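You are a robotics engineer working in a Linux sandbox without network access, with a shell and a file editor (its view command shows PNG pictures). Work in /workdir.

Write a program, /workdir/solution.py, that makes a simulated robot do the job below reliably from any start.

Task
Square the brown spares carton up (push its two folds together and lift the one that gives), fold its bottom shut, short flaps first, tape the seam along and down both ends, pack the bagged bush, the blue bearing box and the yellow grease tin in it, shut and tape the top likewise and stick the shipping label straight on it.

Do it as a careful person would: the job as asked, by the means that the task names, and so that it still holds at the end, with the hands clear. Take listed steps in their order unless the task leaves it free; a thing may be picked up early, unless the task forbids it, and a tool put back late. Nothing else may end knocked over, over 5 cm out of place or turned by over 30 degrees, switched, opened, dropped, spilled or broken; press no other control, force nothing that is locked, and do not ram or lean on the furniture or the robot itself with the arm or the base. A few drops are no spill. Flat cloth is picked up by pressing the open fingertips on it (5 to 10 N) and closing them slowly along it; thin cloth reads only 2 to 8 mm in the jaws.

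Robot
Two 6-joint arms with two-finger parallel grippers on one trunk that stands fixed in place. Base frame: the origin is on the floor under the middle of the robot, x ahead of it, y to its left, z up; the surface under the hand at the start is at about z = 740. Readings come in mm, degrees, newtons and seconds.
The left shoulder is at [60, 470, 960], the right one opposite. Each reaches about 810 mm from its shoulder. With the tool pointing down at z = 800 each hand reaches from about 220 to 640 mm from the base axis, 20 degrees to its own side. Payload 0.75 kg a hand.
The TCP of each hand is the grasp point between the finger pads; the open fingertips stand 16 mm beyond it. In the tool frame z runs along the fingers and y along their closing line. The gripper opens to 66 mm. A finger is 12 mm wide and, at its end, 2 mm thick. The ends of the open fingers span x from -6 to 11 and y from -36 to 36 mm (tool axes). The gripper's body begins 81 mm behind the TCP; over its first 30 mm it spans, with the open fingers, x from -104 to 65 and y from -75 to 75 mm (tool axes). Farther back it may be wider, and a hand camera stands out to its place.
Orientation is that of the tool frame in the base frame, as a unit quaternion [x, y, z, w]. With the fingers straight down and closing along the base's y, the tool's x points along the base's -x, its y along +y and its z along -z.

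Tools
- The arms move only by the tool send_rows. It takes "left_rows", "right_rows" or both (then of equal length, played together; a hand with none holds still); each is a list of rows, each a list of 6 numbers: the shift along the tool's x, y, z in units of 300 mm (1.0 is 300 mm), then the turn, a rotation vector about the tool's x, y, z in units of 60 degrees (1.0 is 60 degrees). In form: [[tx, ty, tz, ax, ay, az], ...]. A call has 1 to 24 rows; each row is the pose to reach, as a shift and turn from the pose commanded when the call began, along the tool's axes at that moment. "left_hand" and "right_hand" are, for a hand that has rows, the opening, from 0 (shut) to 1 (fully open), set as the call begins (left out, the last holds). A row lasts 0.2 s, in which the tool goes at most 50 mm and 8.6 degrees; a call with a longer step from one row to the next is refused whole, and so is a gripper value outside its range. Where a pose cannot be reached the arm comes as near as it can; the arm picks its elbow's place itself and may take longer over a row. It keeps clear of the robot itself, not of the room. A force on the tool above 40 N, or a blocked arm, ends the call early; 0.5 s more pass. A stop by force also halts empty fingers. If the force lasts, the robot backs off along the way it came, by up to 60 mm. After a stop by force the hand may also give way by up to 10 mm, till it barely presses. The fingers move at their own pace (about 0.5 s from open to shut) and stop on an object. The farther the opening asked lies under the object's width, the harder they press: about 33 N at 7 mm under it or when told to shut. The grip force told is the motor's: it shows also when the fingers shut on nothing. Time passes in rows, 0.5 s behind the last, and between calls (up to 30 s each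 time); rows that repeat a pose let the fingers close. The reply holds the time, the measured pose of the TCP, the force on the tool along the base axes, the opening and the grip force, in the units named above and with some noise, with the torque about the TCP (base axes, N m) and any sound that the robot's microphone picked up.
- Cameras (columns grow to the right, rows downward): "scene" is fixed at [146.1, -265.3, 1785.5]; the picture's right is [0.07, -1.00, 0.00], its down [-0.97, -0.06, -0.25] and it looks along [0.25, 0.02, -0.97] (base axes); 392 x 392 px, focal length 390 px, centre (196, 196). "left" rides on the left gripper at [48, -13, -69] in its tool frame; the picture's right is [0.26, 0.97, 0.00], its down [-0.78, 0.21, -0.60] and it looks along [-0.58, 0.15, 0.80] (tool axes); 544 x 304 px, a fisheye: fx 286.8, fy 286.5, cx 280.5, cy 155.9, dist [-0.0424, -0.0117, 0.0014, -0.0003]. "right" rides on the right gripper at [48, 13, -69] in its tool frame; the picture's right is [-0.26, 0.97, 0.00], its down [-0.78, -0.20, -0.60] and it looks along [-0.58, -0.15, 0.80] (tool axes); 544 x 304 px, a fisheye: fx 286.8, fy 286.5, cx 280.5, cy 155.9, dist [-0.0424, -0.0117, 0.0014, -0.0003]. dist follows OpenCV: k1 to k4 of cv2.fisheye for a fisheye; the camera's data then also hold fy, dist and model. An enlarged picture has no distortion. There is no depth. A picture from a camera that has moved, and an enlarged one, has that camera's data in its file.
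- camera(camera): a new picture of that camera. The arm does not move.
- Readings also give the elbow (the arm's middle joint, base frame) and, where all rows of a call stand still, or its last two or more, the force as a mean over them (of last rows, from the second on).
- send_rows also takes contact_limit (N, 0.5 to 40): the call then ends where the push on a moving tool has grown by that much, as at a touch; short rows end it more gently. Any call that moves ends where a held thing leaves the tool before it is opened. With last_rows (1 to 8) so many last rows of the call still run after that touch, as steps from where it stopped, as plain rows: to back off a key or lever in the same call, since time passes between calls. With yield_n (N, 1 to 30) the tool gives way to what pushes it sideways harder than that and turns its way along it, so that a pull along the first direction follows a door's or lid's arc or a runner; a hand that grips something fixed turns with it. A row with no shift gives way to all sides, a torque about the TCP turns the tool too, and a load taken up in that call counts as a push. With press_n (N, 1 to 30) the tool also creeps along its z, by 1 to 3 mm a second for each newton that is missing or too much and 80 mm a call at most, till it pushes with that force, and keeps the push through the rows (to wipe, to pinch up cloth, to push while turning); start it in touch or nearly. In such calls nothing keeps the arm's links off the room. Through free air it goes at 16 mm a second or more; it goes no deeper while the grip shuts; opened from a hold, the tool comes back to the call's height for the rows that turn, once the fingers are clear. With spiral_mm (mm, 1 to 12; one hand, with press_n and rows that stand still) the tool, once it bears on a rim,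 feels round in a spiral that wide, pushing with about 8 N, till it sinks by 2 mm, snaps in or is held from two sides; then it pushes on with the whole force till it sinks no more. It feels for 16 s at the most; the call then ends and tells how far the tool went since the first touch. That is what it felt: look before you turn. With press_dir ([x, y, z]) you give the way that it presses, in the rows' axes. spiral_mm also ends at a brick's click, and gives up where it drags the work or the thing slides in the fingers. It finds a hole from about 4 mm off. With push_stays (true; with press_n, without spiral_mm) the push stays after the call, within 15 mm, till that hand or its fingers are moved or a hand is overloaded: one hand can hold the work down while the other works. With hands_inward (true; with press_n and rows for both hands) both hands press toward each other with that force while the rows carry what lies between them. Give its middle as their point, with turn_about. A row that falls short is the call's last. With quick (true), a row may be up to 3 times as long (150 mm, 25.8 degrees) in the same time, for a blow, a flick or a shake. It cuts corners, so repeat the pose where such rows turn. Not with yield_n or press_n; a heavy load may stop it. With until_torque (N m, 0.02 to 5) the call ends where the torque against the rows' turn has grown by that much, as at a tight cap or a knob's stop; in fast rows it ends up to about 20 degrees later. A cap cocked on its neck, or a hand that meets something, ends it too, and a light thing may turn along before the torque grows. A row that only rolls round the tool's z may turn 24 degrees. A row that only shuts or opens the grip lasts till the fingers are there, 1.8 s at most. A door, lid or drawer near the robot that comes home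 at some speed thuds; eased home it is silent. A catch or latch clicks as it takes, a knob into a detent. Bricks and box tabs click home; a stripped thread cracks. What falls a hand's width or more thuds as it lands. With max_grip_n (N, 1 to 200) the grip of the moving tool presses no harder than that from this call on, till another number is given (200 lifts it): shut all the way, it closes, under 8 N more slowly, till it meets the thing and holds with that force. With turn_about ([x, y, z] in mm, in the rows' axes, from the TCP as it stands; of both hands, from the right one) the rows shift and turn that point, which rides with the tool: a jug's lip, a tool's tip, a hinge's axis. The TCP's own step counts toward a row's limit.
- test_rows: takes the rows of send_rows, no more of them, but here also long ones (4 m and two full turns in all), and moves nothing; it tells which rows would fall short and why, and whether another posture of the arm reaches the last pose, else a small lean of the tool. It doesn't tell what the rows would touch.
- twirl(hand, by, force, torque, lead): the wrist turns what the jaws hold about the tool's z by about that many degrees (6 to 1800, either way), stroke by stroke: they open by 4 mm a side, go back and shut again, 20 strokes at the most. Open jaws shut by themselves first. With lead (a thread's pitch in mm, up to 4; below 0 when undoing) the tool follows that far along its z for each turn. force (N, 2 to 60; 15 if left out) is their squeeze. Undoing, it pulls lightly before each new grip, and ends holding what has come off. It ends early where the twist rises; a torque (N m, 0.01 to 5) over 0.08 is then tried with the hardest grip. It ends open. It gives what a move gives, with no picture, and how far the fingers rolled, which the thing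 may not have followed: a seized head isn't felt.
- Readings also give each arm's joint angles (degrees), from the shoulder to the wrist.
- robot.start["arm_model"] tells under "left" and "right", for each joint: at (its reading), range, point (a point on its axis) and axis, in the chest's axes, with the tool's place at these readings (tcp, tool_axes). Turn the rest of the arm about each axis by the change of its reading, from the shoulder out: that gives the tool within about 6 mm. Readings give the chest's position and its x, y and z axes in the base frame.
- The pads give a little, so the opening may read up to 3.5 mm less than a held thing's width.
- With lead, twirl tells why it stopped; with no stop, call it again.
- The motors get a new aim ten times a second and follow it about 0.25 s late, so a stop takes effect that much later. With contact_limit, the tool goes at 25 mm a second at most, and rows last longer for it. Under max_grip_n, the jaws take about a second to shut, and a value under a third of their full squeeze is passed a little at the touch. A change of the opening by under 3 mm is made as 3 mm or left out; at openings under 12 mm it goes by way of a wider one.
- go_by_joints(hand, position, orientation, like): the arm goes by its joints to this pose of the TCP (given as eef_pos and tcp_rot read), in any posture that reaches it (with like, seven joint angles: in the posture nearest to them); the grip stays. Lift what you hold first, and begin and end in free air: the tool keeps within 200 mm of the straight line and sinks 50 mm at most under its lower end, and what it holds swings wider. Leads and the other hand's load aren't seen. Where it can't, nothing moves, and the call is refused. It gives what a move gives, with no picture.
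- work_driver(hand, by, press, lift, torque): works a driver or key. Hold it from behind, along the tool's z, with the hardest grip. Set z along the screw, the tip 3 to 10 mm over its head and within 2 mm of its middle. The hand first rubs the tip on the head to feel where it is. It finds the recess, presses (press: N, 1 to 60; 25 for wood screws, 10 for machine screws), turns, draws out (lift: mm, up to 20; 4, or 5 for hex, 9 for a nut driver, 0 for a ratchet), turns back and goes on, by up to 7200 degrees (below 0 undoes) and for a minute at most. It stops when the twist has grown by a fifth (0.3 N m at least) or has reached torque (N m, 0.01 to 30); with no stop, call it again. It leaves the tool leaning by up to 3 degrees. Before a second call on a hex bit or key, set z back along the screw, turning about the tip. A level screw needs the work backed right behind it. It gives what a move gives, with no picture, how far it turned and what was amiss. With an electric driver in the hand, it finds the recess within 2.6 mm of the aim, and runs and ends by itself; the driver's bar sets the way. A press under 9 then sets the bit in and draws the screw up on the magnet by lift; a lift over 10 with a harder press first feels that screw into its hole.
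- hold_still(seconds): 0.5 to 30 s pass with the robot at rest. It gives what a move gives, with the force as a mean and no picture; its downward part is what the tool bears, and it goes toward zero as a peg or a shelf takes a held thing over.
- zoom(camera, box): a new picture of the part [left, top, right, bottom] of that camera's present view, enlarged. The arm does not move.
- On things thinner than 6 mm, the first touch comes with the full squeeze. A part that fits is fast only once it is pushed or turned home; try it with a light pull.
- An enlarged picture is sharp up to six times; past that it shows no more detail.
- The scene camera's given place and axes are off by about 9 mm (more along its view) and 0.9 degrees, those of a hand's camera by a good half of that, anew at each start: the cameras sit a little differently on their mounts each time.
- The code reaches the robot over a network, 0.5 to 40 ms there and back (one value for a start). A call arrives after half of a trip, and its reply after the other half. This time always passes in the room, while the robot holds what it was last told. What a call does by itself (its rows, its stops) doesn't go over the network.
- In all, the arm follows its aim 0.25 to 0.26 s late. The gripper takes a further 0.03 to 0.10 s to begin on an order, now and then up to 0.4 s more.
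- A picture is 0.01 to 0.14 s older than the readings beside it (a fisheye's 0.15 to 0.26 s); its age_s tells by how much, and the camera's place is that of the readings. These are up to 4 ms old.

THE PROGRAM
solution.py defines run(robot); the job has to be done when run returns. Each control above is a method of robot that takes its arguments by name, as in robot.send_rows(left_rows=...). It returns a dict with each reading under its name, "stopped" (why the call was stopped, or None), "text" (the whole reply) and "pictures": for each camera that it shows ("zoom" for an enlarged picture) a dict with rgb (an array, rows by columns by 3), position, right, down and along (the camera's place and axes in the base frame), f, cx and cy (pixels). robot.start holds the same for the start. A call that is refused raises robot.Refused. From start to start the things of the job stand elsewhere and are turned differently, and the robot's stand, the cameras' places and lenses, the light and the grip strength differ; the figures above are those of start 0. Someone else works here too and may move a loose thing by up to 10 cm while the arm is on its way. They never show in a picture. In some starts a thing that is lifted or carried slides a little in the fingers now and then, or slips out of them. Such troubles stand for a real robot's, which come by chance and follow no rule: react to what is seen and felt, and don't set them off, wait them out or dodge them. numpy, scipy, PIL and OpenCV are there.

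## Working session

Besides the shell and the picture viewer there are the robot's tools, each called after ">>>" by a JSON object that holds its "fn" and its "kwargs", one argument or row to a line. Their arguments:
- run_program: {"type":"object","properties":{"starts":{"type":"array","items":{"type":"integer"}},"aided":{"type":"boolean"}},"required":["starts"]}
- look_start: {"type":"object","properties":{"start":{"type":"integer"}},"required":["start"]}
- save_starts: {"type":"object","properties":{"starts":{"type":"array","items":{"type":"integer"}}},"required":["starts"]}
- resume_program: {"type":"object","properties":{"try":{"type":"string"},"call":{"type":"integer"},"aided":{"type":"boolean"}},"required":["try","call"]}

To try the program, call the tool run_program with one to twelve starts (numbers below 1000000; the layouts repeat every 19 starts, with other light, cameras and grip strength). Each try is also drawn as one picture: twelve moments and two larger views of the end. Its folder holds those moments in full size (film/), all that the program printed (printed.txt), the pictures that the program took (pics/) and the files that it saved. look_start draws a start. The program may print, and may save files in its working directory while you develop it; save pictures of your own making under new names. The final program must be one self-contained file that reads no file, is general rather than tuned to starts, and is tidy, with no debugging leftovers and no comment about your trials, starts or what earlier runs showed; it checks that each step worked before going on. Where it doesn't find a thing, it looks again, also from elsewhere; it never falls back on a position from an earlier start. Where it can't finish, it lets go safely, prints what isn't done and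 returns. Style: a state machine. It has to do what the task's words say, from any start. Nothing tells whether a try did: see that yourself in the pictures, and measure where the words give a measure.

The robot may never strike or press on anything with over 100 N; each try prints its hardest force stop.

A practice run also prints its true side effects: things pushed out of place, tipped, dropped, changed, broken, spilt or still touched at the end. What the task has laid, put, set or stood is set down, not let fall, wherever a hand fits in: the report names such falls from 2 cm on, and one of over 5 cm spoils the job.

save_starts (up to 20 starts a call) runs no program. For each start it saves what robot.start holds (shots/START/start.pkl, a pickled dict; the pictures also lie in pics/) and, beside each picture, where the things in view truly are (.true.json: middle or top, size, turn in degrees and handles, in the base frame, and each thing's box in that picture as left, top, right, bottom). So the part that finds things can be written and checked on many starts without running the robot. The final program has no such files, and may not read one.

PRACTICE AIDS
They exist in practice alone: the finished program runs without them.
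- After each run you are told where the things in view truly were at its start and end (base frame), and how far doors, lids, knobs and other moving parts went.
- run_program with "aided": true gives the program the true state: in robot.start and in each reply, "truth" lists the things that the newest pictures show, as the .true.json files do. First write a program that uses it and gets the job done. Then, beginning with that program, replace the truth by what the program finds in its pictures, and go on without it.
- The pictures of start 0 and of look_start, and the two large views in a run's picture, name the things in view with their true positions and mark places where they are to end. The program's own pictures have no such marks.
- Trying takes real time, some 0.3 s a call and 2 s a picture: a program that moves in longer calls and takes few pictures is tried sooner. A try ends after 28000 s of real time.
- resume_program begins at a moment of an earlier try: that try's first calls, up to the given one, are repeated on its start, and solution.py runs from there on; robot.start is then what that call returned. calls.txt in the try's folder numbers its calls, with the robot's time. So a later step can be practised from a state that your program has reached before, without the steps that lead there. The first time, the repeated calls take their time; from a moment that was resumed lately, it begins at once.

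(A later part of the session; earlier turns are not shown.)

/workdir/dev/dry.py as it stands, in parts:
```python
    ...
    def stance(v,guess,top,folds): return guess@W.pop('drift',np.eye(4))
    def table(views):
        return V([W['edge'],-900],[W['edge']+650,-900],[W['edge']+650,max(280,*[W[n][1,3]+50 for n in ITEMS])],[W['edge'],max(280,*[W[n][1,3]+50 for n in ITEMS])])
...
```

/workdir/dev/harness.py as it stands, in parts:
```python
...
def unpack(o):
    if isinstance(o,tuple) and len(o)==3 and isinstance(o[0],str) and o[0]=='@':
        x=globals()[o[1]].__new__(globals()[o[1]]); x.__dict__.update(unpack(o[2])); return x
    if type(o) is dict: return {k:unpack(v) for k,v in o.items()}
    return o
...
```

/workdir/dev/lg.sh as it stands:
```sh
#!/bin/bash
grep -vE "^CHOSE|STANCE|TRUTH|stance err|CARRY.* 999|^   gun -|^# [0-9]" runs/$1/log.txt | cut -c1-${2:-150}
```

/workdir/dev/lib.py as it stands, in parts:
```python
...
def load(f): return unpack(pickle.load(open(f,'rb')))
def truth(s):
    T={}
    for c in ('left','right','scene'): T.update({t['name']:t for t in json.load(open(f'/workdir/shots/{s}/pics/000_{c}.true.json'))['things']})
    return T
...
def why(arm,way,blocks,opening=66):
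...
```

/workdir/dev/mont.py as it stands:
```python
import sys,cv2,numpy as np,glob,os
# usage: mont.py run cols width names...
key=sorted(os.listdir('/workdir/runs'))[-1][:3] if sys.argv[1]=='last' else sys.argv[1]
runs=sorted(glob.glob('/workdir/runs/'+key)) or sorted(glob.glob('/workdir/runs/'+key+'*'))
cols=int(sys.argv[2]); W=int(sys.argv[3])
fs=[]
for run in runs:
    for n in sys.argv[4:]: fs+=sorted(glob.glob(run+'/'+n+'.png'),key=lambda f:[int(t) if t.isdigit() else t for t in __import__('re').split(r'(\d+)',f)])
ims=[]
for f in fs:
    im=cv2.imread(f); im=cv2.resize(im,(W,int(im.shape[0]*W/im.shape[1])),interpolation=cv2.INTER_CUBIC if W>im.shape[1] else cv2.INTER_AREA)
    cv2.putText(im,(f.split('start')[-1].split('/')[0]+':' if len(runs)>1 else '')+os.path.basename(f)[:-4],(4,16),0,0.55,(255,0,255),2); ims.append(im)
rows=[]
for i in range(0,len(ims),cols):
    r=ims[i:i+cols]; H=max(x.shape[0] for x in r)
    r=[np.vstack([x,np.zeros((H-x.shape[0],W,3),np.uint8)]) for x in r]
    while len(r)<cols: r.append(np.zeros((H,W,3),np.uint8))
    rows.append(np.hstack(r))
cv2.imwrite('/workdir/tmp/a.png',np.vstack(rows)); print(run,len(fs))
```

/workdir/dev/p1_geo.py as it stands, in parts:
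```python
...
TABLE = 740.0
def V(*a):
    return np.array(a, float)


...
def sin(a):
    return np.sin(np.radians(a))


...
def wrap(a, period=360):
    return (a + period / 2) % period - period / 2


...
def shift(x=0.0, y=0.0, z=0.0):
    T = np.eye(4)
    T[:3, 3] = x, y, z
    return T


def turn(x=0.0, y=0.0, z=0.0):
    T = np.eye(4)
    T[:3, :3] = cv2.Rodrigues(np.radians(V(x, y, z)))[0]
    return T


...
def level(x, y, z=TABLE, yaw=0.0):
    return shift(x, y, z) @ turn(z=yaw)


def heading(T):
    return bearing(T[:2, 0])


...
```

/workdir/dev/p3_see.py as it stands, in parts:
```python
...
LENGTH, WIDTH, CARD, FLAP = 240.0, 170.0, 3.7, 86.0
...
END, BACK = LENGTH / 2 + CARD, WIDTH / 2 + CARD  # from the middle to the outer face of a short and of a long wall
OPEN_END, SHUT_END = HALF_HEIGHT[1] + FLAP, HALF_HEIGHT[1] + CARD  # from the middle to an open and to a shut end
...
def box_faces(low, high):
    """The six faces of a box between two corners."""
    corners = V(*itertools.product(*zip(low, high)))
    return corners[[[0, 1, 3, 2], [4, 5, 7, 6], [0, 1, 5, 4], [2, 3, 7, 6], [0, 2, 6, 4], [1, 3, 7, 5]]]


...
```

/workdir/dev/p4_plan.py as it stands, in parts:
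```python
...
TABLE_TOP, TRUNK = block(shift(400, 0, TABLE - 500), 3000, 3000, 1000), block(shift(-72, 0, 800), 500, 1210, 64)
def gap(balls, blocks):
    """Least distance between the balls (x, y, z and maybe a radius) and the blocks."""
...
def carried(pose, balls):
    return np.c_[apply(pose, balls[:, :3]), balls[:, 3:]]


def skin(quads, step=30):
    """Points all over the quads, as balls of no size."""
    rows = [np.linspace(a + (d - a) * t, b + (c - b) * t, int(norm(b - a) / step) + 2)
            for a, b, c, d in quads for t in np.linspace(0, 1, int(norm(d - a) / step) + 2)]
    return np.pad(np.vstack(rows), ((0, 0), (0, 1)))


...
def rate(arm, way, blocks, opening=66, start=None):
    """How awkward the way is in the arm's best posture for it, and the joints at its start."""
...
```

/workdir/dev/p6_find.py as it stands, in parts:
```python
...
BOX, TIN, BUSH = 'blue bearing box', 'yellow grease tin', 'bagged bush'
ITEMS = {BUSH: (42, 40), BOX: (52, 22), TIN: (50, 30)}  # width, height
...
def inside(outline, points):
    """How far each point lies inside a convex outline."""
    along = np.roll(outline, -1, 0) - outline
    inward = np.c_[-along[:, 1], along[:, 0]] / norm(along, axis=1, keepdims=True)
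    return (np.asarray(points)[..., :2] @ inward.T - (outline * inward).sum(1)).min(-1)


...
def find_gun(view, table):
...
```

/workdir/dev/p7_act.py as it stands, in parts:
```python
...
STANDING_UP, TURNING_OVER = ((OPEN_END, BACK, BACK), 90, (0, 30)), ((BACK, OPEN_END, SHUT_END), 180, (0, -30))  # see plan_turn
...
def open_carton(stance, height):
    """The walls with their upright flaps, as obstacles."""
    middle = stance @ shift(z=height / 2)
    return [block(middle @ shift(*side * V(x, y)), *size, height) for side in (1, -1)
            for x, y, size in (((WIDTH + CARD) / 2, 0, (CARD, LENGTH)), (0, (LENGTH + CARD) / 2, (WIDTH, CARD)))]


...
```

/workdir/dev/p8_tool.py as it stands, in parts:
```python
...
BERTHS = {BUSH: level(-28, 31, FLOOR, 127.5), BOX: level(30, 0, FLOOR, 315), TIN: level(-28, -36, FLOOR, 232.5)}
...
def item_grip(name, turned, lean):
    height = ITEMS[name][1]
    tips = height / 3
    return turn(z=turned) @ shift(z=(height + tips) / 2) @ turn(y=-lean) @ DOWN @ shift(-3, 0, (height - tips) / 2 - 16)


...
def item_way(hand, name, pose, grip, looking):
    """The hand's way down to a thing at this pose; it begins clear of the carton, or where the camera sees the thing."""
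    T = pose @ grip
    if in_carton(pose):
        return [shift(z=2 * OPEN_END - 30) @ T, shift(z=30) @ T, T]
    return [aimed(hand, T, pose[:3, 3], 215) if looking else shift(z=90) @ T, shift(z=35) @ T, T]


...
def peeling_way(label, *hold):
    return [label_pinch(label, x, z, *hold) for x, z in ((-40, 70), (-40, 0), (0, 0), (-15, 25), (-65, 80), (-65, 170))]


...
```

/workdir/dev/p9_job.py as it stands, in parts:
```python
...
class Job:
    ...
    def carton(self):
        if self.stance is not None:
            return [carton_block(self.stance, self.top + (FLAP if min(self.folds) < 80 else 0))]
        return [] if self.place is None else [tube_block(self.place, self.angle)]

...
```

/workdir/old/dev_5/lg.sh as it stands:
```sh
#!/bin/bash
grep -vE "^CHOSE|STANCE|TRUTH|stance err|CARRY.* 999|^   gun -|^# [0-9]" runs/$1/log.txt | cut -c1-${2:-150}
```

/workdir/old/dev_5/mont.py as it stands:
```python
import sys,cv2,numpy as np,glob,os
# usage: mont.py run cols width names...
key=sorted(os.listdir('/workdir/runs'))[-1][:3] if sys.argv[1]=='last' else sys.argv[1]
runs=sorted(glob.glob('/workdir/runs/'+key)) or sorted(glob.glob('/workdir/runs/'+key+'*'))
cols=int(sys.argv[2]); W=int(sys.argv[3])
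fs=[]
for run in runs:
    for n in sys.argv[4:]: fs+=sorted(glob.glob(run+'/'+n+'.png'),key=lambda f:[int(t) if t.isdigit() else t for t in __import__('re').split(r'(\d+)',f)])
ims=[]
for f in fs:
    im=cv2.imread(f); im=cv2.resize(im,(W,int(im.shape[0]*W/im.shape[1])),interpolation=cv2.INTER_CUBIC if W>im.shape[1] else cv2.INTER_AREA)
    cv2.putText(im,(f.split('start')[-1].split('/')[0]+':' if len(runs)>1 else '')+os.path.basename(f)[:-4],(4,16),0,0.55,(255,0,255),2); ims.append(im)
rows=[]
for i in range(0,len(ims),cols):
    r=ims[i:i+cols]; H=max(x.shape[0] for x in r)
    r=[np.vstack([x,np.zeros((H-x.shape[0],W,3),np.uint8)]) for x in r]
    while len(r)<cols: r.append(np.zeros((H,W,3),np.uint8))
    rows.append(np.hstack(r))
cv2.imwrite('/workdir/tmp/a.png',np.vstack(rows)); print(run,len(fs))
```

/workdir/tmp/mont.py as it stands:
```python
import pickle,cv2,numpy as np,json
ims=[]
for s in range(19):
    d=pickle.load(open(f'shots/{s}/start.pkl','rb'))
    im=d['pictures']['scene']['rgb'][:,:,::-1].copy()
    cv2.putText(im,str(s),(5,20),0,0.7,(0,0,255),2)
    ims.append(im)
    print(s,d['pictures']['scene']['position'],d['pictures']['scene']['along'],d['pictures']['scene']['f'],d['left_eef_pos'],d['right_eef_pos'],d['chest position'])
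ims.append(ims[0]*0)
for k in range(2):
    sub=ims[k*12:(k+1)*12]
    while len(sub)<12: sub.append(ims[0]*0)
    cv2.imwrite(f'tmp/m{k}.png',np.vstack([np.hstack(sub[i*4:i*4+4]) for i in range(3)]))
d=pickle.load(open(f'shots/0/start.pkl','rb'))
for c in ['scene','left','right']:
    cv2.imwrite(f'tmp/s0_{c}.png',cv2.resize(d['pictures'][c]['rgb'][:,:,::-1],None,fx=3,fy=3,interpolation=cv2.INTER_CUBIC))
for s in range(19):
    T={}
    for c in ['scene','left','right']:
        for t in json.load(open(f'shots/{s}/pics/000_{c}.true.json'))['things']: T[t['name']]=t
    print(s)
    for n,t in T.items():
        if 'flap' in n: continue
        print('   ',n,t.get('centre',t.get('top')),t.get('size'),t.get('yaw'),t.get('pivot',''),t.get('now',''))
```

```bash
cd /workdir && for s in 11 17 4 6 9; do echo "-- $s"; sed -n '/== take_label/,$p' runs/073_start$s/log.txt | grep -vE "STANCE|TRUTH|stance err" | cut -c1-170 | head -9; done; for s in 0 5 7; do echo "-- $s"; sed -n '/== take_label/,$p' runs/070_start$s/log.txt | grep -E "CHOSE left|LABEL" | cut -c1-170 | head -9; done; python3 - <<'E'
exec(open('/workdir/dev/lib.py').read())
for s in range(19):
    T=truth(s); l=T.get('shipping label'); print(s,l['centre'],l['yaw']+90, end=' | ')
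E
```

```text
-- 11
== take_label #490 t 838
CHOSE left Job.take_label.make [ -1. -36.  49.  42.] 169 [ 55.  44.  63. -34.  43. 149.]
  STOP #501 stopped in row 4 (left hand): the held thing left the tool; the commanded pose is now the measured one
TROUBLE take_label stopped in row 4 (left hand): the held thing left the tool; the commanded pose is now the measured one | order:249 < play:303 < stay:306 < grip:321 < t
== take_label #504 t 857
ASTRAY [-2.7  3.1  0.   0.   0.  -3.1]
CHOSE turn (17, (22, 0, 315), array([ 66.,  28., 113.,  11., -30.,  40.])) (22, (0.0, 30, 30, -1), array([  -1.,   37.,   87.,   47.,   92., -134.]))
#511 squeeze l p [321 -61 825] e [ 3.7 -0.9  4.9] F [-6 16  0] w 0.0 q [ 65  41 105   9 -36  42]
#511 squeeze r p [ 445 -308  823] e [-0.8 -2.1 -1.7] F [  8 -12  -2] w 49.9 q [   2   44   90   48   84 -142]
-- 17
== take_label #525 t 905
CHOSE left Job.take_label.make [ -1. -36.  49.  42.] 155 [ 52.  41.  68. -14.  34. 116.]
  STOP #536 stopped in row 5 (left hand): the held thing left the tool; the commanded pose is now the measured one
TROUBLE take_label stopped in row 5 (left hand): the held thing left the tool; the commanded pose is now the measured one | order:249 < play:303 < stay:306 < grip:321 < t
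== take_label #539 t 923
ASTRAY [ 1.6 -6.   0.   0.   0.  -2.3]
CHOSE turn (18, (22, -15, 315), array([ 59.,  27., 114., -27., -30.,  65.])) (16, (-15.0, 30, 30, 1), array([ -4.,  31., 101.,  50.,  87.,  23.]))
#546 squeeze l p [306 -64 825] e [ 3.3 -0.4  4.1] F [-8 18  3] w 0.0 q [ 59  40 106 -23 -35  60]
#546 squeeze r p [ 421 -320  819] e [-0.5 -3.3 -0.9] F [ 10 -15  -1] w 50.0 q [ -1  39 104  54  79  14]
-- 4
== take_label #648 t 1067
CHOSE left Job.take_label.make [  1.   0.  37. -42.] 88 [ 58.  14. 123. -89.  33.  30.]
== stick_label #662 t 1088
   LABEL true [ 8.2 -0.  84. ] 1 39 [900.0, 967.0]
CHOSE right Job.stick_label.make [30.  1.] 17 [ 6. 15. 96. 32. 82. 58.]
== check_label #692 t 1125
LABEL [-42.1  -0.4   0.    0.    0.   90.7]
   LABEL true [-39.    1.6  -4. ] 1 0 [845.0, 846.0]
END t 1131 calls 697 [] {'square': 1, 'pack': 1, 'tape': 1}
-- 6
== take_label #671 t 1147
CHOSE left Job.take_label.make [  1.   0.  37. -42.] 99 [ 68.  35.  87. -64.  53.  14.]
== stick_label #684 t 1167
   LABEL true [13.8  2.3 85. ] 0 39 [901.0, 967.0]
CHOSE right Job.stick_label.make [30.  1.] 18 [  6.   8. 106.  30.  78.  60.]
== check_label #715 t 1204
LABEL [-42.5  -2.5   0.    0.    0.   90. ]
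   LABEL true [-36.8  -4.7  -4. ] 0 0 [845.0, 846.0]
END t 1210 calls 720 [] {'crease_shorts': 1, 'tape': 2, 'pack': 1}
-- 9
== take_label #600 t 983
CHOSE left Job.take_label.make [  1.   0.  37. -42.] 87 [ 69.  44.  69. -56.  70.  14.]
== stick_label #614 t 1003
   LABEL true [17.6 -1.9 78. ] 1 39 [894.0, 961.0]
CHOSE right Job.stick_label.make [30.  1.] 18 [  8.   9. 105.  26.  80.  61.]
== check_label #645 t 1040
LABEL [-44.   -2.1   0.    0.    0.   90.8]
   LABEL true [-45.4  -6.4  -4. ] 1 0 [845.0, 846.0]
END t 1046 calls 650 [] {'pack': 2, 'tape': 1}
-- 0
CHOSE left Job.take_label.make [  1. -12.  25.  42.] 212 [ 71.  47.  72. -74.  63.  24.]
   LABEL true [20.5 -0.4 84. ] -2 38 [898.0, 968.0]
LABEL [36.5 -1.5  0.   0.   0.  90. ]
   LABEL true [39.3 -6.  -4. ] -1 0 [844.0, 845.0]
-- 5
CHOSE left Job.take_label.make [  1.   0.  37. -42.] 90 [ 63.  40.  78. -67.  53.   8.]
   LABEL true [11.5 -6.1 81. ] 1 39 [896.0, 963.0]
LABEL [-44.5   0.5   0.    0.    0.   90. ]
   LABEL true [-46.4  -0.4  -4. ] 1 0 [845.0, 846.0]
-- 7
CHOSE left Job.take_label.make [ -1. -12.  25. -42.] 106 [ 62.  33. 100.  76. -44.  35.]
   LABEL true [10.1  0.2 85. ] -2 39 [899.0, 969.0]
LABEL [-43.4  -2.2   0.    0.    0.   87.9]
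   LABEL true [-42.4  -0.   -4. ] -2 0 [845.0, 846.0]
0 [515.0, 11.0, 815.0] 15.0 | 1 [418.0, 45.0, 815.0] -1.0 | 2 [454.0, 10.0, 815.0] -3.0 | 3 [550.0, 130.0, 815.0] 0.0 | 4 [480.0, 119.0, 815.0] -14.0 | 5 [550.0, 30.0, 815.0] 0.0 | 6 [500.0, 30.0, 815.0] 0.0 | 7 [550.0, 80.0, 815.0] 0.0 | 8 [486.0, 5.0, 815.0] -7.0 | 9 [499.0, 36.0, 815.0] 13.0 | 10 [600.0, -20.0, 815.0] 0.0 | 11 [588.0, 9.0, 815.0] 19.0 | 12 [378.0, 24.0, 815.0] 16.0 | 13 [500.0, 80.0, 815.0] 0.0 | 14 [540.0, 14.0, 815.0] -13.0 | 15 [450.0, 180.0, 815.0] 0.0 | 16 [589.0, -56.0, 815.0] -9.0 | 17 [559.0, -54.0, 815.0] -3.0 | 18 [535.0, 135.0, 815.0] -30.0 | 
```

```bash
cd /workdir && sed -n 495,504p runs/073_start11/calls.txt; ls runs/073_start11 | grep -E "^v(49|5[0-2]).*png" | tr '\n' ' '; python3 - <<'E'
exec(open('/workdir/dev/lib.py').read())
for f in ('runs/073_start11/ck_490_take_label.pkl','runs/073_start17/ck_525_take_label.pkl'):
    n,p,st=pickle.load(open(f,'rb')); job=unpack(p); arm=job.rig.arm['left']
    print(f,job.label[:3,3],heading(job.label),job.stance[:2,3],heading(job.stance))
    blocks=job.blocks('feeder')+job.carton()
    for aside in (0,-12,-24,-36):
      for pitch in (25,37,49):
        for flip in (1,-1):
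          w=peeling_way(job.label,flip,aside,pitch)
          print(aside,pitch,flip,why(arm,w,blocks,28)[:120])
E
```

```text
495 841.7 s zoom
496 844.6 s go_by_joints
497 846.0 s send_rows
498 846.9 s send_rows
499 847.9 s send_rows
500 849.7 s send_rows
501 851.0 s send_rows
502 852.3 s send_rows
503 854.1 s send_rows
504 856.6 s go_by_joints
v490r.png v493z.png v494s.png v495z.png v505z.png v518z.png v519s.png v520z.png runs/073_start11/ck_490_take_label.pkl [580.4  11.1 815. ] 18.98985552787781 [ 381.2 -183.6] 27.889899567656112
0 25 1 reach@0
0 25 -1 reach@2/13 | reach@2/13
0 37 1 reach@0
0 37 -1 reach@0
0 49 1 reach@0
0 49 -1 reach@0
-12 25 1 room -17(b9@2/12) jolt 4@10 marg 3(q2@4) q5 60 q3 45 | room -17(b9@2/12) jolt 356@10 marg -5(q6@11) q5 62 q3 45
-12 25 -1 room -15(b9@2/12) jolt 356@10 marg -7(q6@11) q5 59 q3 48 | room -15(b9@2/12) jolt 4@10 marg 5(q2@4) q5 61 q3 48
-12 37 1 room -13(b9@4/13) jolt 6@11 marg 4(q2@5) q5 60 q3 32 | room -13(b9@4/13) jolt 358@1 marg -6(q6@1) q5 62 q3 32
-12 37 -1 room -8(b9@3/13) jolt 360@7 marg -7(q6@8) q5 58 q3 37 | room -8(b9@3/13) jolt 5@11 marg 6(q2@5) q5 61 q3 37
-12 49 1 reach@10/12 | reach@10/12
-12 49 -1 reach@11/12 | reach@11/12
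-24 25 1 room 0(b9@5/13) jolt 5@11 marg 12(q2@5) q5 46 q3 64 | room 0(b9@5/13) jolt 5@11 marg -2(q6@12) q5 48 q3 64
-24 25 -1 room -15(b9@2/12) jolt 5@10 marg -1(q6@11) q5 46 q3 66 | room -15(b9@2/12) jolt 5@10 marg 13(q2@4) q5 48 q3 66
-24 37 1 room 4(b9@2/12) jolt 5@0 marg 13(q2@4) q5 44 q3 54 | room 4(b9@2/12) jolt 359@4 marg -6(q6@5) q5 46 q3 54
-24 37 -1 room 3(b9@2/12) jolt 359@5 marg -7(q6@6) q5 43 q3 57 | room 3(b9@2/12) jolt 5@0 marg 14(q2@4) q5 45 q3 57
-24 49 1 room 11(b9@3/12) jolt 6@10 marg 11(q2@4) q5 50 q3 38 | room 11(b9@3/12) jolt 6@10 marg 8(q6@2) q5 52 q3 38
-24 49 -1 room 17(b9@3/12) jolt 6@10 marg 8(q6@2) q5 49 q3 41 | room 17(b9@3/12) jolt 6@10 marg 13(q2@4) q5 51 q3 41
-36 25 1 room 0(b9@4/13) jolt 6@11 marg 17(q2@5) q5 34 q3 75 | room 0(b9@4/13) jolt 6@11 marg -1(q6@12) q5 36 q3 75
-36 25 -1 room -14(b9@3/13) jolt 6@11 marg 0(q6@12) q5 34 q3 76 | room -14(b9@3/13) jolt 6@11 marg 18(q2@5) q5 36 q3 76
-36 37 1 room 23(b9@3/13) jolt 5@9 marg 18(q2@5) q5 30 q3 67 | room 23(b9@3/13) jolt 358@5 marg -5(q6@6) q5 32 q3 67
-36 37 -1 room 4(b9@3/13) jolt 358@5 marg -5(q6@6) q5 29 q3 68 | room 4(b9@3/13) jolt 6@9 marg 19(q2@5) q5 31 q3 68
-36 49 1 room 30(b9@2/12) jolt 5@10 marg 17(q2@4) q5 37 q3 52 | room 30(b9@2/12) jolt 5@10 marg 17(q2@4) q5 39 q3 52
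-36 49 -1 room 20(b9@2/12) jolt 5@10 marg 17(q6@2) q5 36 q3 54 | room 20(b9@2/12) jolt 5@10 marg 17(q2@4) q5 39 q3 54
runs/073_start17/ck_525_take_label.pkl [564.3 -52.  815. ] -3.4801559448242183 [ 359.4 -189.6] 26.618105532941954
0 25 1 room -23(b9@4/13) jolt 6@4 marg 5(q2@5) q5 55 q3 48 | room -23(b9@4/13) jolt 6@4 marg -5(q6@12) q5 52 q3 48
0 25 -1 room -20(b9@4/13) jolt 5@4 marg -4(q6@12) q5 54 q3 51 | room -20(b9@4/13) jolt 5@4 marg 6(q2@5) q5 51 q3 51
0 37 1 room -19(b9@3/12) jolt 7@3 marg 5(q2@4) q5 55 q3 42 | room -19(b9@3/12) jolt 356@1 marg -3(q6@1) q5 52 q3 42
0 37 -1 room -13(b9@3/12) jolt 356@0 marg -6(q6@3) q5 54 q3 45 | room -13(b9@3/12) jolt 6@3 marg 7(q2@4) q5 51 q3 45
0 49 1 room -5(b9@4/13) jolt 13@4 marg -0(q2@5) q5 59 q3 24 | room -5(b9@4/13) jolt 13@4 marg -0(q2@5) q5 56 q3 24
0 49 -1 room -5(b9@4/13) jolt 10@4 marg 3(q2@5) q5 58 q3 31 | room -5(b9@4/13) jolt 10@4 marg 3(q2@5) q5 55 q3 31
-12 25 1 room -3(b9@3/12) jolt 6@10 marg 12(q2@4) q5 41 q3 64 | room -3(b9@3/12) jolt 6@10 marg -4(q6@11) q5 38 q3 64
-12 25 -1 room -16(b9@2/12) jolt 6@10 marg -3(q6@11) q5 40 q3 66 | room -16(b9@2/12) jolt 6@10 marg 13(q2@4) q5 38 q3 66
-12 37 1 room -0(b9@3/13) jolt 5@4 marg 13(q2@5) q5 40 q3 58 | room -0(b9@3/13) jolt 356@2 marg -4(q6@2) q5 37 q3 58
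-12 37 -1 room 1(b9@3/13) jolt 356@1 marg -5(q6@2) q5 39 q3 60 | room 1(b9@3/13) jolt 5@9 marg 14(q2@5) q5 36 q3 60
-12 49 1 room 3(b9@3/12) jolt 7@3 marg 10(q2@4) q5 46 q3 45 | room 3(b9@3/12) jolt 7@3 marg 10(q2@4) q5 43 q3 45
-12 49 -1 room 8(b9@4/13) jolt 7@4 marg 11(q2@5) q5 45 q3 47 | room 8(b9@4/13) jolt 7@4 marg 11(q2@5) q5 42 q3 47
-24 25 1 room 0(b9@4/13) jolt 8@11 marg 17(q2@5) q5 29 q3 74 | room 0(b9@4/13) jolt 8@11 marg -4(q6@12) q5 26 q3 74
-24 25 -1 room -16(b9@3/13) jolt 9@11 marg -3(q6@12) q5 29 q3 75 | room -16(b9@3/13) jolt 9@11 marg 17(q2@5) q5 26 q3 75
-24 37 1 room 18(b9@3/13) jolt 7@9 marg 18(q2@5) q5 26 q3 67 | room 18(b9@3/13) jolt 354@2 marg -3(q6@3) q5 23 q3 67
-24 37 -1 room 1(b9@3/13) jolt 354@2 marg -2(q6@2) q5 25 q3 68 | room 1(b9@3/13) jolt 7@9 marg 18(q2@5) q5 22 q3 68
-24 49 1 room 24(b9@2/12) jolt 6@3 marg 15(q2@4) q5 34 q3 55 | room 24(b9@2/12) jolt 6@3 marg 15(q2@4) q5 31 q3 55
-24 49 -1 room 16(b9@3/13) jolt 6@4 marg 16(q2@5) q5 34 q3 56 | room 16(b9@3/13) jolt 6@4 marg 16(q2@5) q5 31 q3 56
-36 25 1 room 1(b9@5/13) jolt 16@11 marg 19(q2@5) q5 18 q3 79 | room 1(b9@5/13) jolt 16@11 marg -4(q6@12) q5 16 q3 79
-36 25 -1 room -8(b9@3/13) jolt 16@11 marg -3(q6@12) q5 18 q3 80 | room -8(b9@3/13) jolt 16@11 marg 20(q2@5) q5 15 q3 80
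-36 37 1 room 25(b9@5/13) jolt 14@4 marg 20(q2@5) q5 12 q3 72 | room 25(b9@5/13) jolt 348@3 marg -2(q6@3) q5 10 q3 72
-36 37 -1 room 4(b9@3/13) jolt 168@2 marg 4(q6@2) q5 9 q3 73 | room 4(b9@3/13) jolt 15@4 marg 20(q2@5) q5 9 q3 73
-36 49 1 room 37(b9@2/12) jolt 6@3 marg 18(q2@4) q5 25 q3 60 | room 37(b9@2/12) jolt 6@3 marg 6(q4@11) q5 23 q3 60
-36 49 -1 room 19(b9@2/12) jolt 6@3 marg 18(q2@4) q5 25 q3 60 | room 19(b9@2/12) jolt 6@3 marg 6(q4@11) q5 22 q3 60
```

```bash
cd /workdir && dev/lg.sh 073_start16 190 | tail -22; ls runs/073_start16 | grep -E "^v(4[89]|5).*png" | tr '\n' ' '; grep -i "side effects\|gun" runs/073_start16/printed.txt | head; dev/lg.sh 073_start15 190 | tail -12; ls runs/073_start15 | grep -E "^v.*png" | tr '\n' ' '
```

```text
#480 hold l p [340 -97 862] e [ 0.3  2.8 -3.2] F [ 0  1 13] w 65.8 q [64 39 83 -4 11  2]
#480 hold r p [ 323 -227  942] e [-0.6 -0.6 -1.9] F [ 3  0 -1] w 0.0 q [  17   10  118 -127  -77   56]
== take_gun #480 t 752
   GUN [ 487. -595.] 30
#488 at r p [ 437 -656  759] e [-1.5 -0.9  1. ] F [-4  1  7] w 45.3 q [-40  32 117  62  35  57]
  STOP #493 stopped in row 8 (right hand): the held thing left the tool; the commanded pose is now the measured one
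TROUBLE take_gun stopped in row 8 (right hand): the held thing left the tool; the commanded pose is now the measured one | order:249 < play:303 < move:278 < take_gun:2109
== ready_gun #497 t 789
ASTRAY [-0.8  1.6  0.   0.   0.  -3.4]
#504 squeeze l p [319 -63 826] e [-1.7 -3.3  5.3] F [-10  18   2] w 0.0 q [ 66  41 105   5 -34  40]
#504 squeeze r p [ 450 -317  821] e [ 3.3 -6.4  2. ] F [  8 -14  -2] w 49.9 q [ -2  41 102  61  76  10]
#505 turned l p [315 -63 874] e [-0.2  1.7 -6.3] F [-6 11 -5] w 0.0 q [ 67  33 106   9 -26  37]
#505 turned r p [ 454 -315  874] e [-1.3 -6.9 -5. ] F [  4 -11  -5] w 49.7 q [-1 36 98 57 83 18]
== ready_gun #508 t 807
TROUBLE ready_gun the tape gun is not to be seen | seek:1866 < locate_gun:1901 < ready_gun:2080
== ready_gun #541 t 867
TROUBLE ready_gun the tape gun is not to be seen | seek:1866 < locate_gun:1901 < ready_gun:2080
== ready_gun #571 t 922
TROUBLE ready_gun the tape gun is not to be seen | seek:1866 < locate_gun:1901 < ready_gun:2080
== ready_gun #601 t 976
TROUBLE ready_gun the tape gun is not to be seen | seek:1866 < locate_gun:1901 < ready_gun:2080
END t 1029 calls 631 ['shut and tape its top', 'stick the label on'] {'pack': 3, 'take_gun': 1, 'ready_gun': 4}
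v482z.png v485r.png v498z.png v511z.png v512s.png v516r.png v520r.png v524r.png v527r.png v530r.png v533r.png v537r.png v542z.png v543s.png v547r.png v551r.png v555r.png v558r.png v561r.png v564r.png v568r.png v572z.png v573s.png v577r.png v581r.png v585r.png v588r.png v591r.png v594r.png v598r.png take_gun: stopped in row 8 (right hand): the held thing left the tool; the commanded pose is now the measured one
ready_gun: the tape gun is not to be seen
ready_gun: the tape gun is not to be seen
ready_gun: the tape gun is not to be seen
ready_gun: the tape gun is not to be seen
== calibrate #10 t 9
   cost 23 [321.8 -46.   -0.6]
CAL [(7, 2), (7, 2)] [ 0.4 -0.1 -0.3  1.2 -1.7  0.6 -0.7  1.9 -1.7  0.8  0.2 -4.5] [-0.2 -0.3 -0.2  2.  -0.1 -3.7 -0.2 -2.1 -0.7  0.3  1.4 -0.7]
== survey #59 t 79
TROUBLE survey the tape gun is not to be seen | seek:1866 < locate_gun:1901 < survey:1989
== survey #97 t 137
TROUBLE survey the tape gun is not to be seen | seek:1866 < locate_gun:1901 < survey:1989
== survey #133 t 191
TROUBLE survey the tape gun is not to be seen | seek:1866 < locate_gun:1901 < survey:1989
== survey #169 t 245
TROUBLE survey the tape gun is not to be seen | seek:1866 < locate_gun:1901 < survey:1989
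END t 300 calls 205 ['square the carton', 'shut and tape its bottom', 'pack the bagged bush', 'pack the blue bearing box', 'pack the yellow grease tin', 'shut and tape its top', 'stick the l
v004s.png v005l.png v006r.png v007s.png v008z.png v009s.png v010z.png v011z.png v015l.png v018l.png v021l.png v024l.png v027l.png v030l.png v033l.png v038r.png v041r.png v044r.png v047r.png v050r.png v053r.png v056r.png v059z.png v062s.png v063l.png v064r.png v065s.png v066z.png v067s.png v068z.png v069s.png v073r.png v077r.png v081r.png v084r.png v087r.png v090r.png v094r.png v098s.png v099l.png v100r.png v101s.png v102z.png v103s.png v104z.png v105s.png v109r.png v113r.png v117r.png v120r.png v123r.png v126r.png v130r.png v134s.png v135l.png v136r.png v137s.png v138z.png v139s.png v140z.png v141s.png v145r.png v149r.png v153r.png v156r.png v159r.png v162r.png v166r.png v170s.png v171l.png v172r.png v173s.png v174z.png v175s.png v176z.png v177s.png v181r.png v185r.png v189r.png v192r.png v195r.png v198r.png v202r.png 
```

```bash
cd /workdir && python3 - <<'E'
import cv2,numpy as np,pickle
def im(f,w):
    a=cv2.imread('runs/'+f+'.png'); a=cv2.resize(a,(w,int(a.shape[0]*w/a.shape[1])),interpolation=cv2.INTER_CUBIC); o=np.zeros((560,w,3),np.uint8); o[:min(560,a.shape[0])]=a[:560]; return o
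cv2.imwrite('tmp/a.png',np.hstack([im('073_start16/v512s',560),im('073_start16/v511z',500),im('073_start15/v062s',560)]))
exec(open('/workdir/dev/lib.py').read())
v=load('runs/073_start16/v512s.pkl'); print([t for t in v.truth if 'gun' in t['name']])
E
```

```text
[]
```

View /workdir/tmp/a.png

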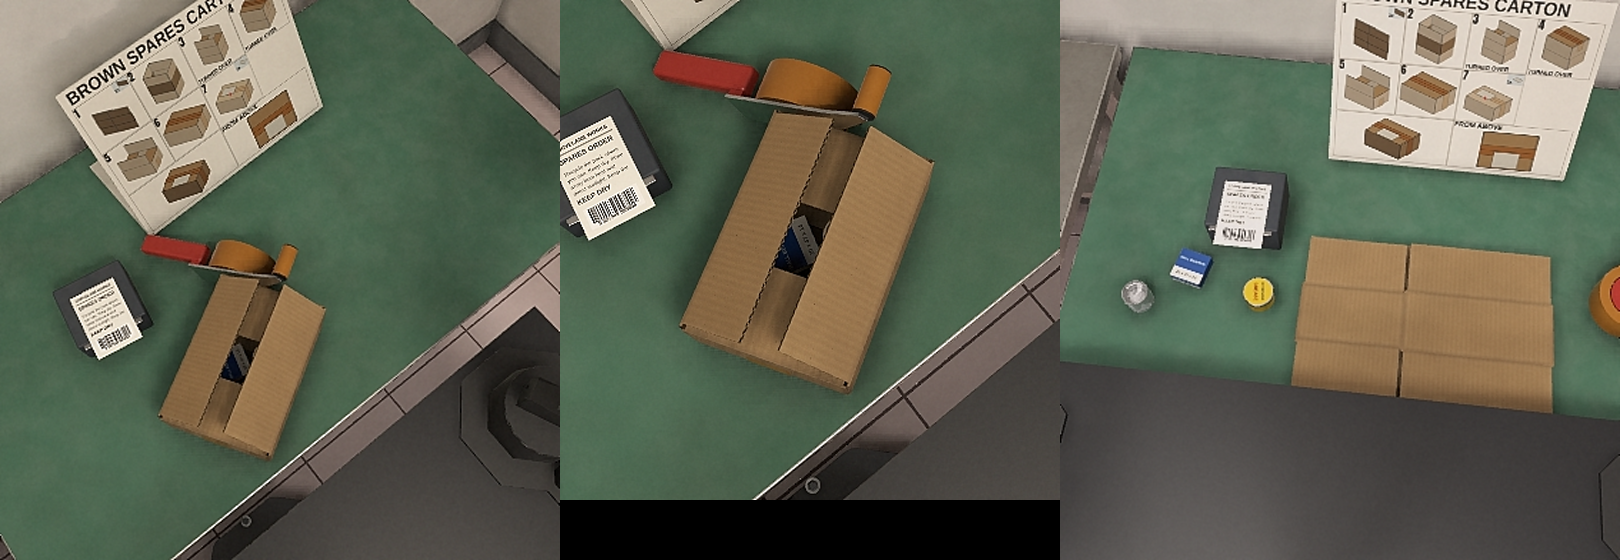

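```bash
cd /workdir && python3 - <<'E'
exec(open('/workdir/dev/lib.py').read())
n,p,st=pickle.load(open('runs/073_start15/ck_097_survey.pkl','rb')); job=unpack(p)
print(job.table.round().tolist())
print(inside(job.table,V(387,-456)))
for f in ('v064r','v073r','v077r','v081r','v084r','v087r','v090r','v094r'):
    v=load('runs/073_start15/'+f+'.pkl'); print(f,[ (t['centre'],t['box']) for t in v.truth if 'gun' in t['name']], find_gun(v,job.table) is not None, find_gun(v,V([0,-2000],[2000,-2000],[2000,2000],[0,2000])) is not None)
E
python3 dev/mont.py 073_start15 3 544 v064r v077r v087r | tail -1
```

```text
[[830.0, 450.0], [238.0, 450.0], [214.0, 442.0], [206.0, 386.0], [166.0, -686.0], [166.0, -718.0], [278.0, -726.0], [598.0, -734.0], [822.0, -734.0], [830.0, -614.0]]
212.2701907742341
/workdir/runs/073_start15 3Traceback (most recent call last):
  File "<stdin>", line 6, in <module>
KeyError: 'box'
```

View /workdir/tmp/a.png

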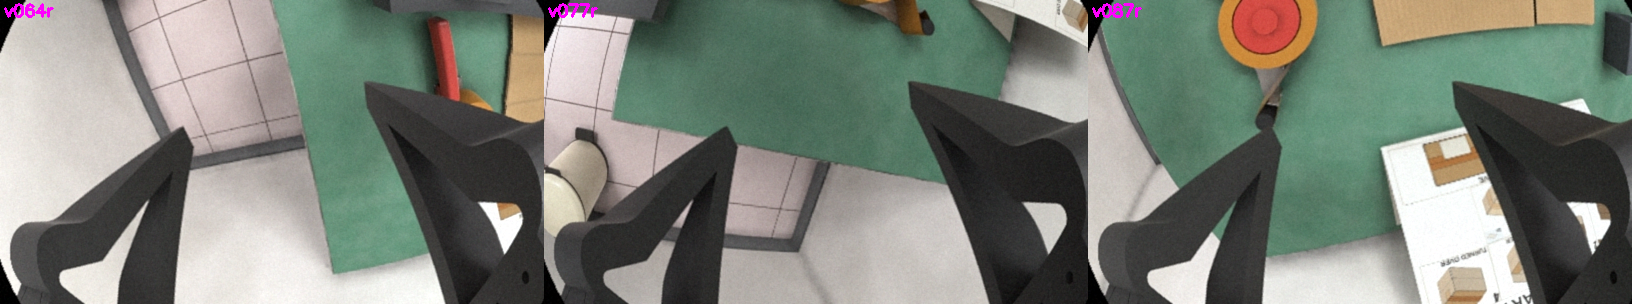

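```bash
cd /workdir && grep -n "CHOSE turn" runs/073_start2/log.txt | cut -c1-200; cat > tmp/e4.py <<'E'
exec(open('/workdir/dev/lib.py').read())
n,p,st=pickle.load(open('runs/073_start2/ck_294_turn_over.pkl','rb')); job=unpack(p)
start=level(341.6,-186.6,TABLE,33.9); end=job.work; (back,down,up),angle,spot=TURNING_OVER; blocks=job.blocks()
points = skin(box_faces((-back, -END, -down), (back, END, up)))
shares, swing = np.linspace(0, 1, max(int(abs(angle) / 15), 3) + 1), wrap(heading(end) - heading(start))
frames = []
for t in shares:
    T = level(*start[:2, 3] * (1 - t) + end[:2, 3] * t, 0, heading(start) + swing * t) @ turn(y=angle * t)
    T[2, 3] = TABLE - carried(T, points)[:, 2].min(); frames.append(T)
lifts = [next((lift for lift in range(20, 110, 10) if gap(carried(shift(z=lift) @ T, points), [TRUNK, *blocks]) > 12), 20) for T in frames]
print(lifts)
lifts = np.maximum(ndimage.maximum_filter1d(lifts, 3) - 10, np.maximum(lifts, 20 + 10 * sin(180 * shares)))
for t,l,T in zip(shares,lifts,frames): print(round(t*180),l,round(T[2,3]+l),[round(gap(carried(shift(z=l)@T,points),[b])) for b in [TRUNK,*job.feeder,*job.leaflet]])
E
python3 tmp/e4.py
```

```text
59:CHOSE turn (25, (22, -15, 90), array([ 56.,  39.,  81., -87., -33., -19.])) (36, (-73.0, 15, 15, 1), array([-40.,  20., 137.,  65.,  95., -51.]))
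164:CHOSE turn (40, (22, -15, 90), array([ 67.,  22., 115., -19., -26., -75.])) (34, (-15, 25, -30, -1), array([  -2.,   32.,   93.,   53.,   96., -149.]))
[20, 60, 40, 30, 50, 20, 20, 70, 40, 20, 20, 20, 20]
0 50.0 927 [21, 52, 47, 67]
15 60.0 955 [14, 84, 78, 101]
30 50.0 953 [24, 102, 96, 113]
45 40.0 939 [19, 99, 93, 102]
60 50.0 935 [13, 86, 80, 101]
75 40.0 901 [-1, 67, 58, 95]
90 60.0 889 [-18, 85, 77, 103]
105 70.0 910 [18, 104, 95, 127]
120 60.0 904 [31, 110, 101, 127]
135 30.0 871 [20, 83, 75, 101]
150 25.0 857 [24, 51, 44, 85]
165 22.58819045102521 838 [24, 37, 27, 74]
180 20.0 814 [26, 48, 37, 67]
```

```bash
cd /workdir && cat > tmp/e5.py <<'E'
exec(open('/workdir/dev/lib.py').read())
say=lambda *a:None
n,p,st=pickle.load(open('runs/073_start2/ck_309_pack.pkl','rb')); job=unpack(p)
arm=job.rig.arm['right']; stance=level(355,-185,TABLE,29); walls=open_carton(stance, 2 * SHUT_END + FLAP - CARD)
t0=time.time()
def pick(name,pose,lean,step): return min(rate(arm,item_way('right',name,pose,item_grip(name,t,lean),True),walls)[0] for t in range(0,360,step))
for lean in (28,):
  print('lean',lean,' y:',*['%4d'%y for y in range(200,-81,-28)])
  for x in range(460,215,-24):
    print(x,' round',*['%4.0f'%min(pick(TIN,level(x,y),lean,30),999) if pick(TIN,level(x,y),lean,30)<999 else '   .' for y in range(200,-81,-28)],' box',*[''.join('x' if pick(BOX,level(x,y,TABLE,a),lean,90)<999 else '.' for a in (0,15,30,45,60,75)) for y in range(172,-81,-28)])
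print(time.time()-t0)
for name in ITEMS:
    print(name,[ (lean,round(min(999,rate(arm,item_way('right',name,stance@BERTHS[name],item_grip(name,0,lean),False),walls,ITEMS[name][0]+8)[0]))) for lean in (0,10,15,20,24,28,32,36,40)])
E
python3 tmp/e5.py
```

```text
lean 28  y:  200  172  144  116   88   60   32    4  -24  -52  -80
460  round    .    .    .    .    .    .    .    .    .    .    .  box ...... ...... ...... ...... ...... ...... ...... ...... ...x.. ......
436  round    .    .    .    .    .    .    .    .    .    .    .  box ...... ...... ...... ...... .x.... ...... ...... ...... ...... ......
412  round    .    .    .    .   49    .    .    .    .    .    .  box ...... ...... ...... ..x... .x.... ...... ...... ...... ...... ......
388  round    .    .    .  106   34   28    .    .    .    .    .  box ...... ...... ...xxx .xxx.. xxx... x....x ...... ...... ...... ......
364  round    .    .    .   42   29   26   54    .    .    .    .  box ...... ...... ..xxx. .xxx.. xxx... x....x .....x ...... ...... ......
340  round    .    .   47   33   26   19   20  114    .    .    .  box ...... ....xx ..xxxx .xxxx. xxxx.. xx...x ....xx ...... ...... ......
316  round    .    .   41   29   23   17   18   50    .    .    .  box ...... x..xxx x.xxxx xxxxx. xxxx.. xxx..x x...xx ...... ...... ......
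292  round    .    .   42   37   31   59   58   55   80    .    .  box ...... xx.xxx xxxxxx xxxxxx xxxxx. xxxx.x xx..xx ....xx ...... ......
268  round    .    .   47   38   80    .    .  114   98    .    .  box .....x xx...x xxx..x x....x ...... ...... ....x. ...xx. ...... ......
244  round    .  117   46   63   92    .    .    .    .    .    .  box ...... .xx... .xxx.. ...... ...... ...... ...... ...... ...... ......
220  round    .    .    .    .   75    .    .    .    .    .    .  box ...... ...... ...x.. ...xx. ...... ...... ...... ...... ...... ......
5.979337930679321
bagged bush [(0, 999), (10, 999), (15, 999), (20, 75), (24, 54), (28, 38), (32, 46), (36, 82), (40, 999)]
blue bearing box [(0, 999), (10, 999), (15, 999), (20, 90), (24, 60), (28, 49), (32, 93), (36, 999), (40, 999)]
yellow grease tin [(0, 999), (10, 999), (15, 999), (20, 74), (24, 53), (28, 38), (32, 61), (36, 99), (40, 999)]
```

```bash
cd /workdir && python3 - <<'E'
import glob,cv2,numpy as np
fs=[sorted(glob.glob(d+'/packed*.png'))[-1] for d in sorted(glob.glob('runs/07[03]_start*')) if glob.glob(d+'/packed*.png')]
print(fs)
ims=[cv2.resize(cv2.imread(f),(300,300),interpolation=cv2.INTER_AREA) for f in fs][:10]
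while len(ims)%5: ims.append(ims[0]*0)
cv2.imwrite('tmp/a.png',np.vstack([np.hstack(ims[i:i+5]) for i in range(0,len(ims),5)]))
E
```

```text
['runs/070_start0/packed348.png', 'runs/070_start5/packed349.png', 'runs/070_start7/packed354.png', 'runs/073_start1/packed345.png', 'runs/073_start11/packed360.png', 'runs/073_start16/packed429.png', 'runs/073_start17/packed373.png', 'runs/073_start4/packed429.png', 'runs/073_start6/packed466.png', 'runs/073_start8/packed390.png', 'runs/073_start9/packed393.png']
```

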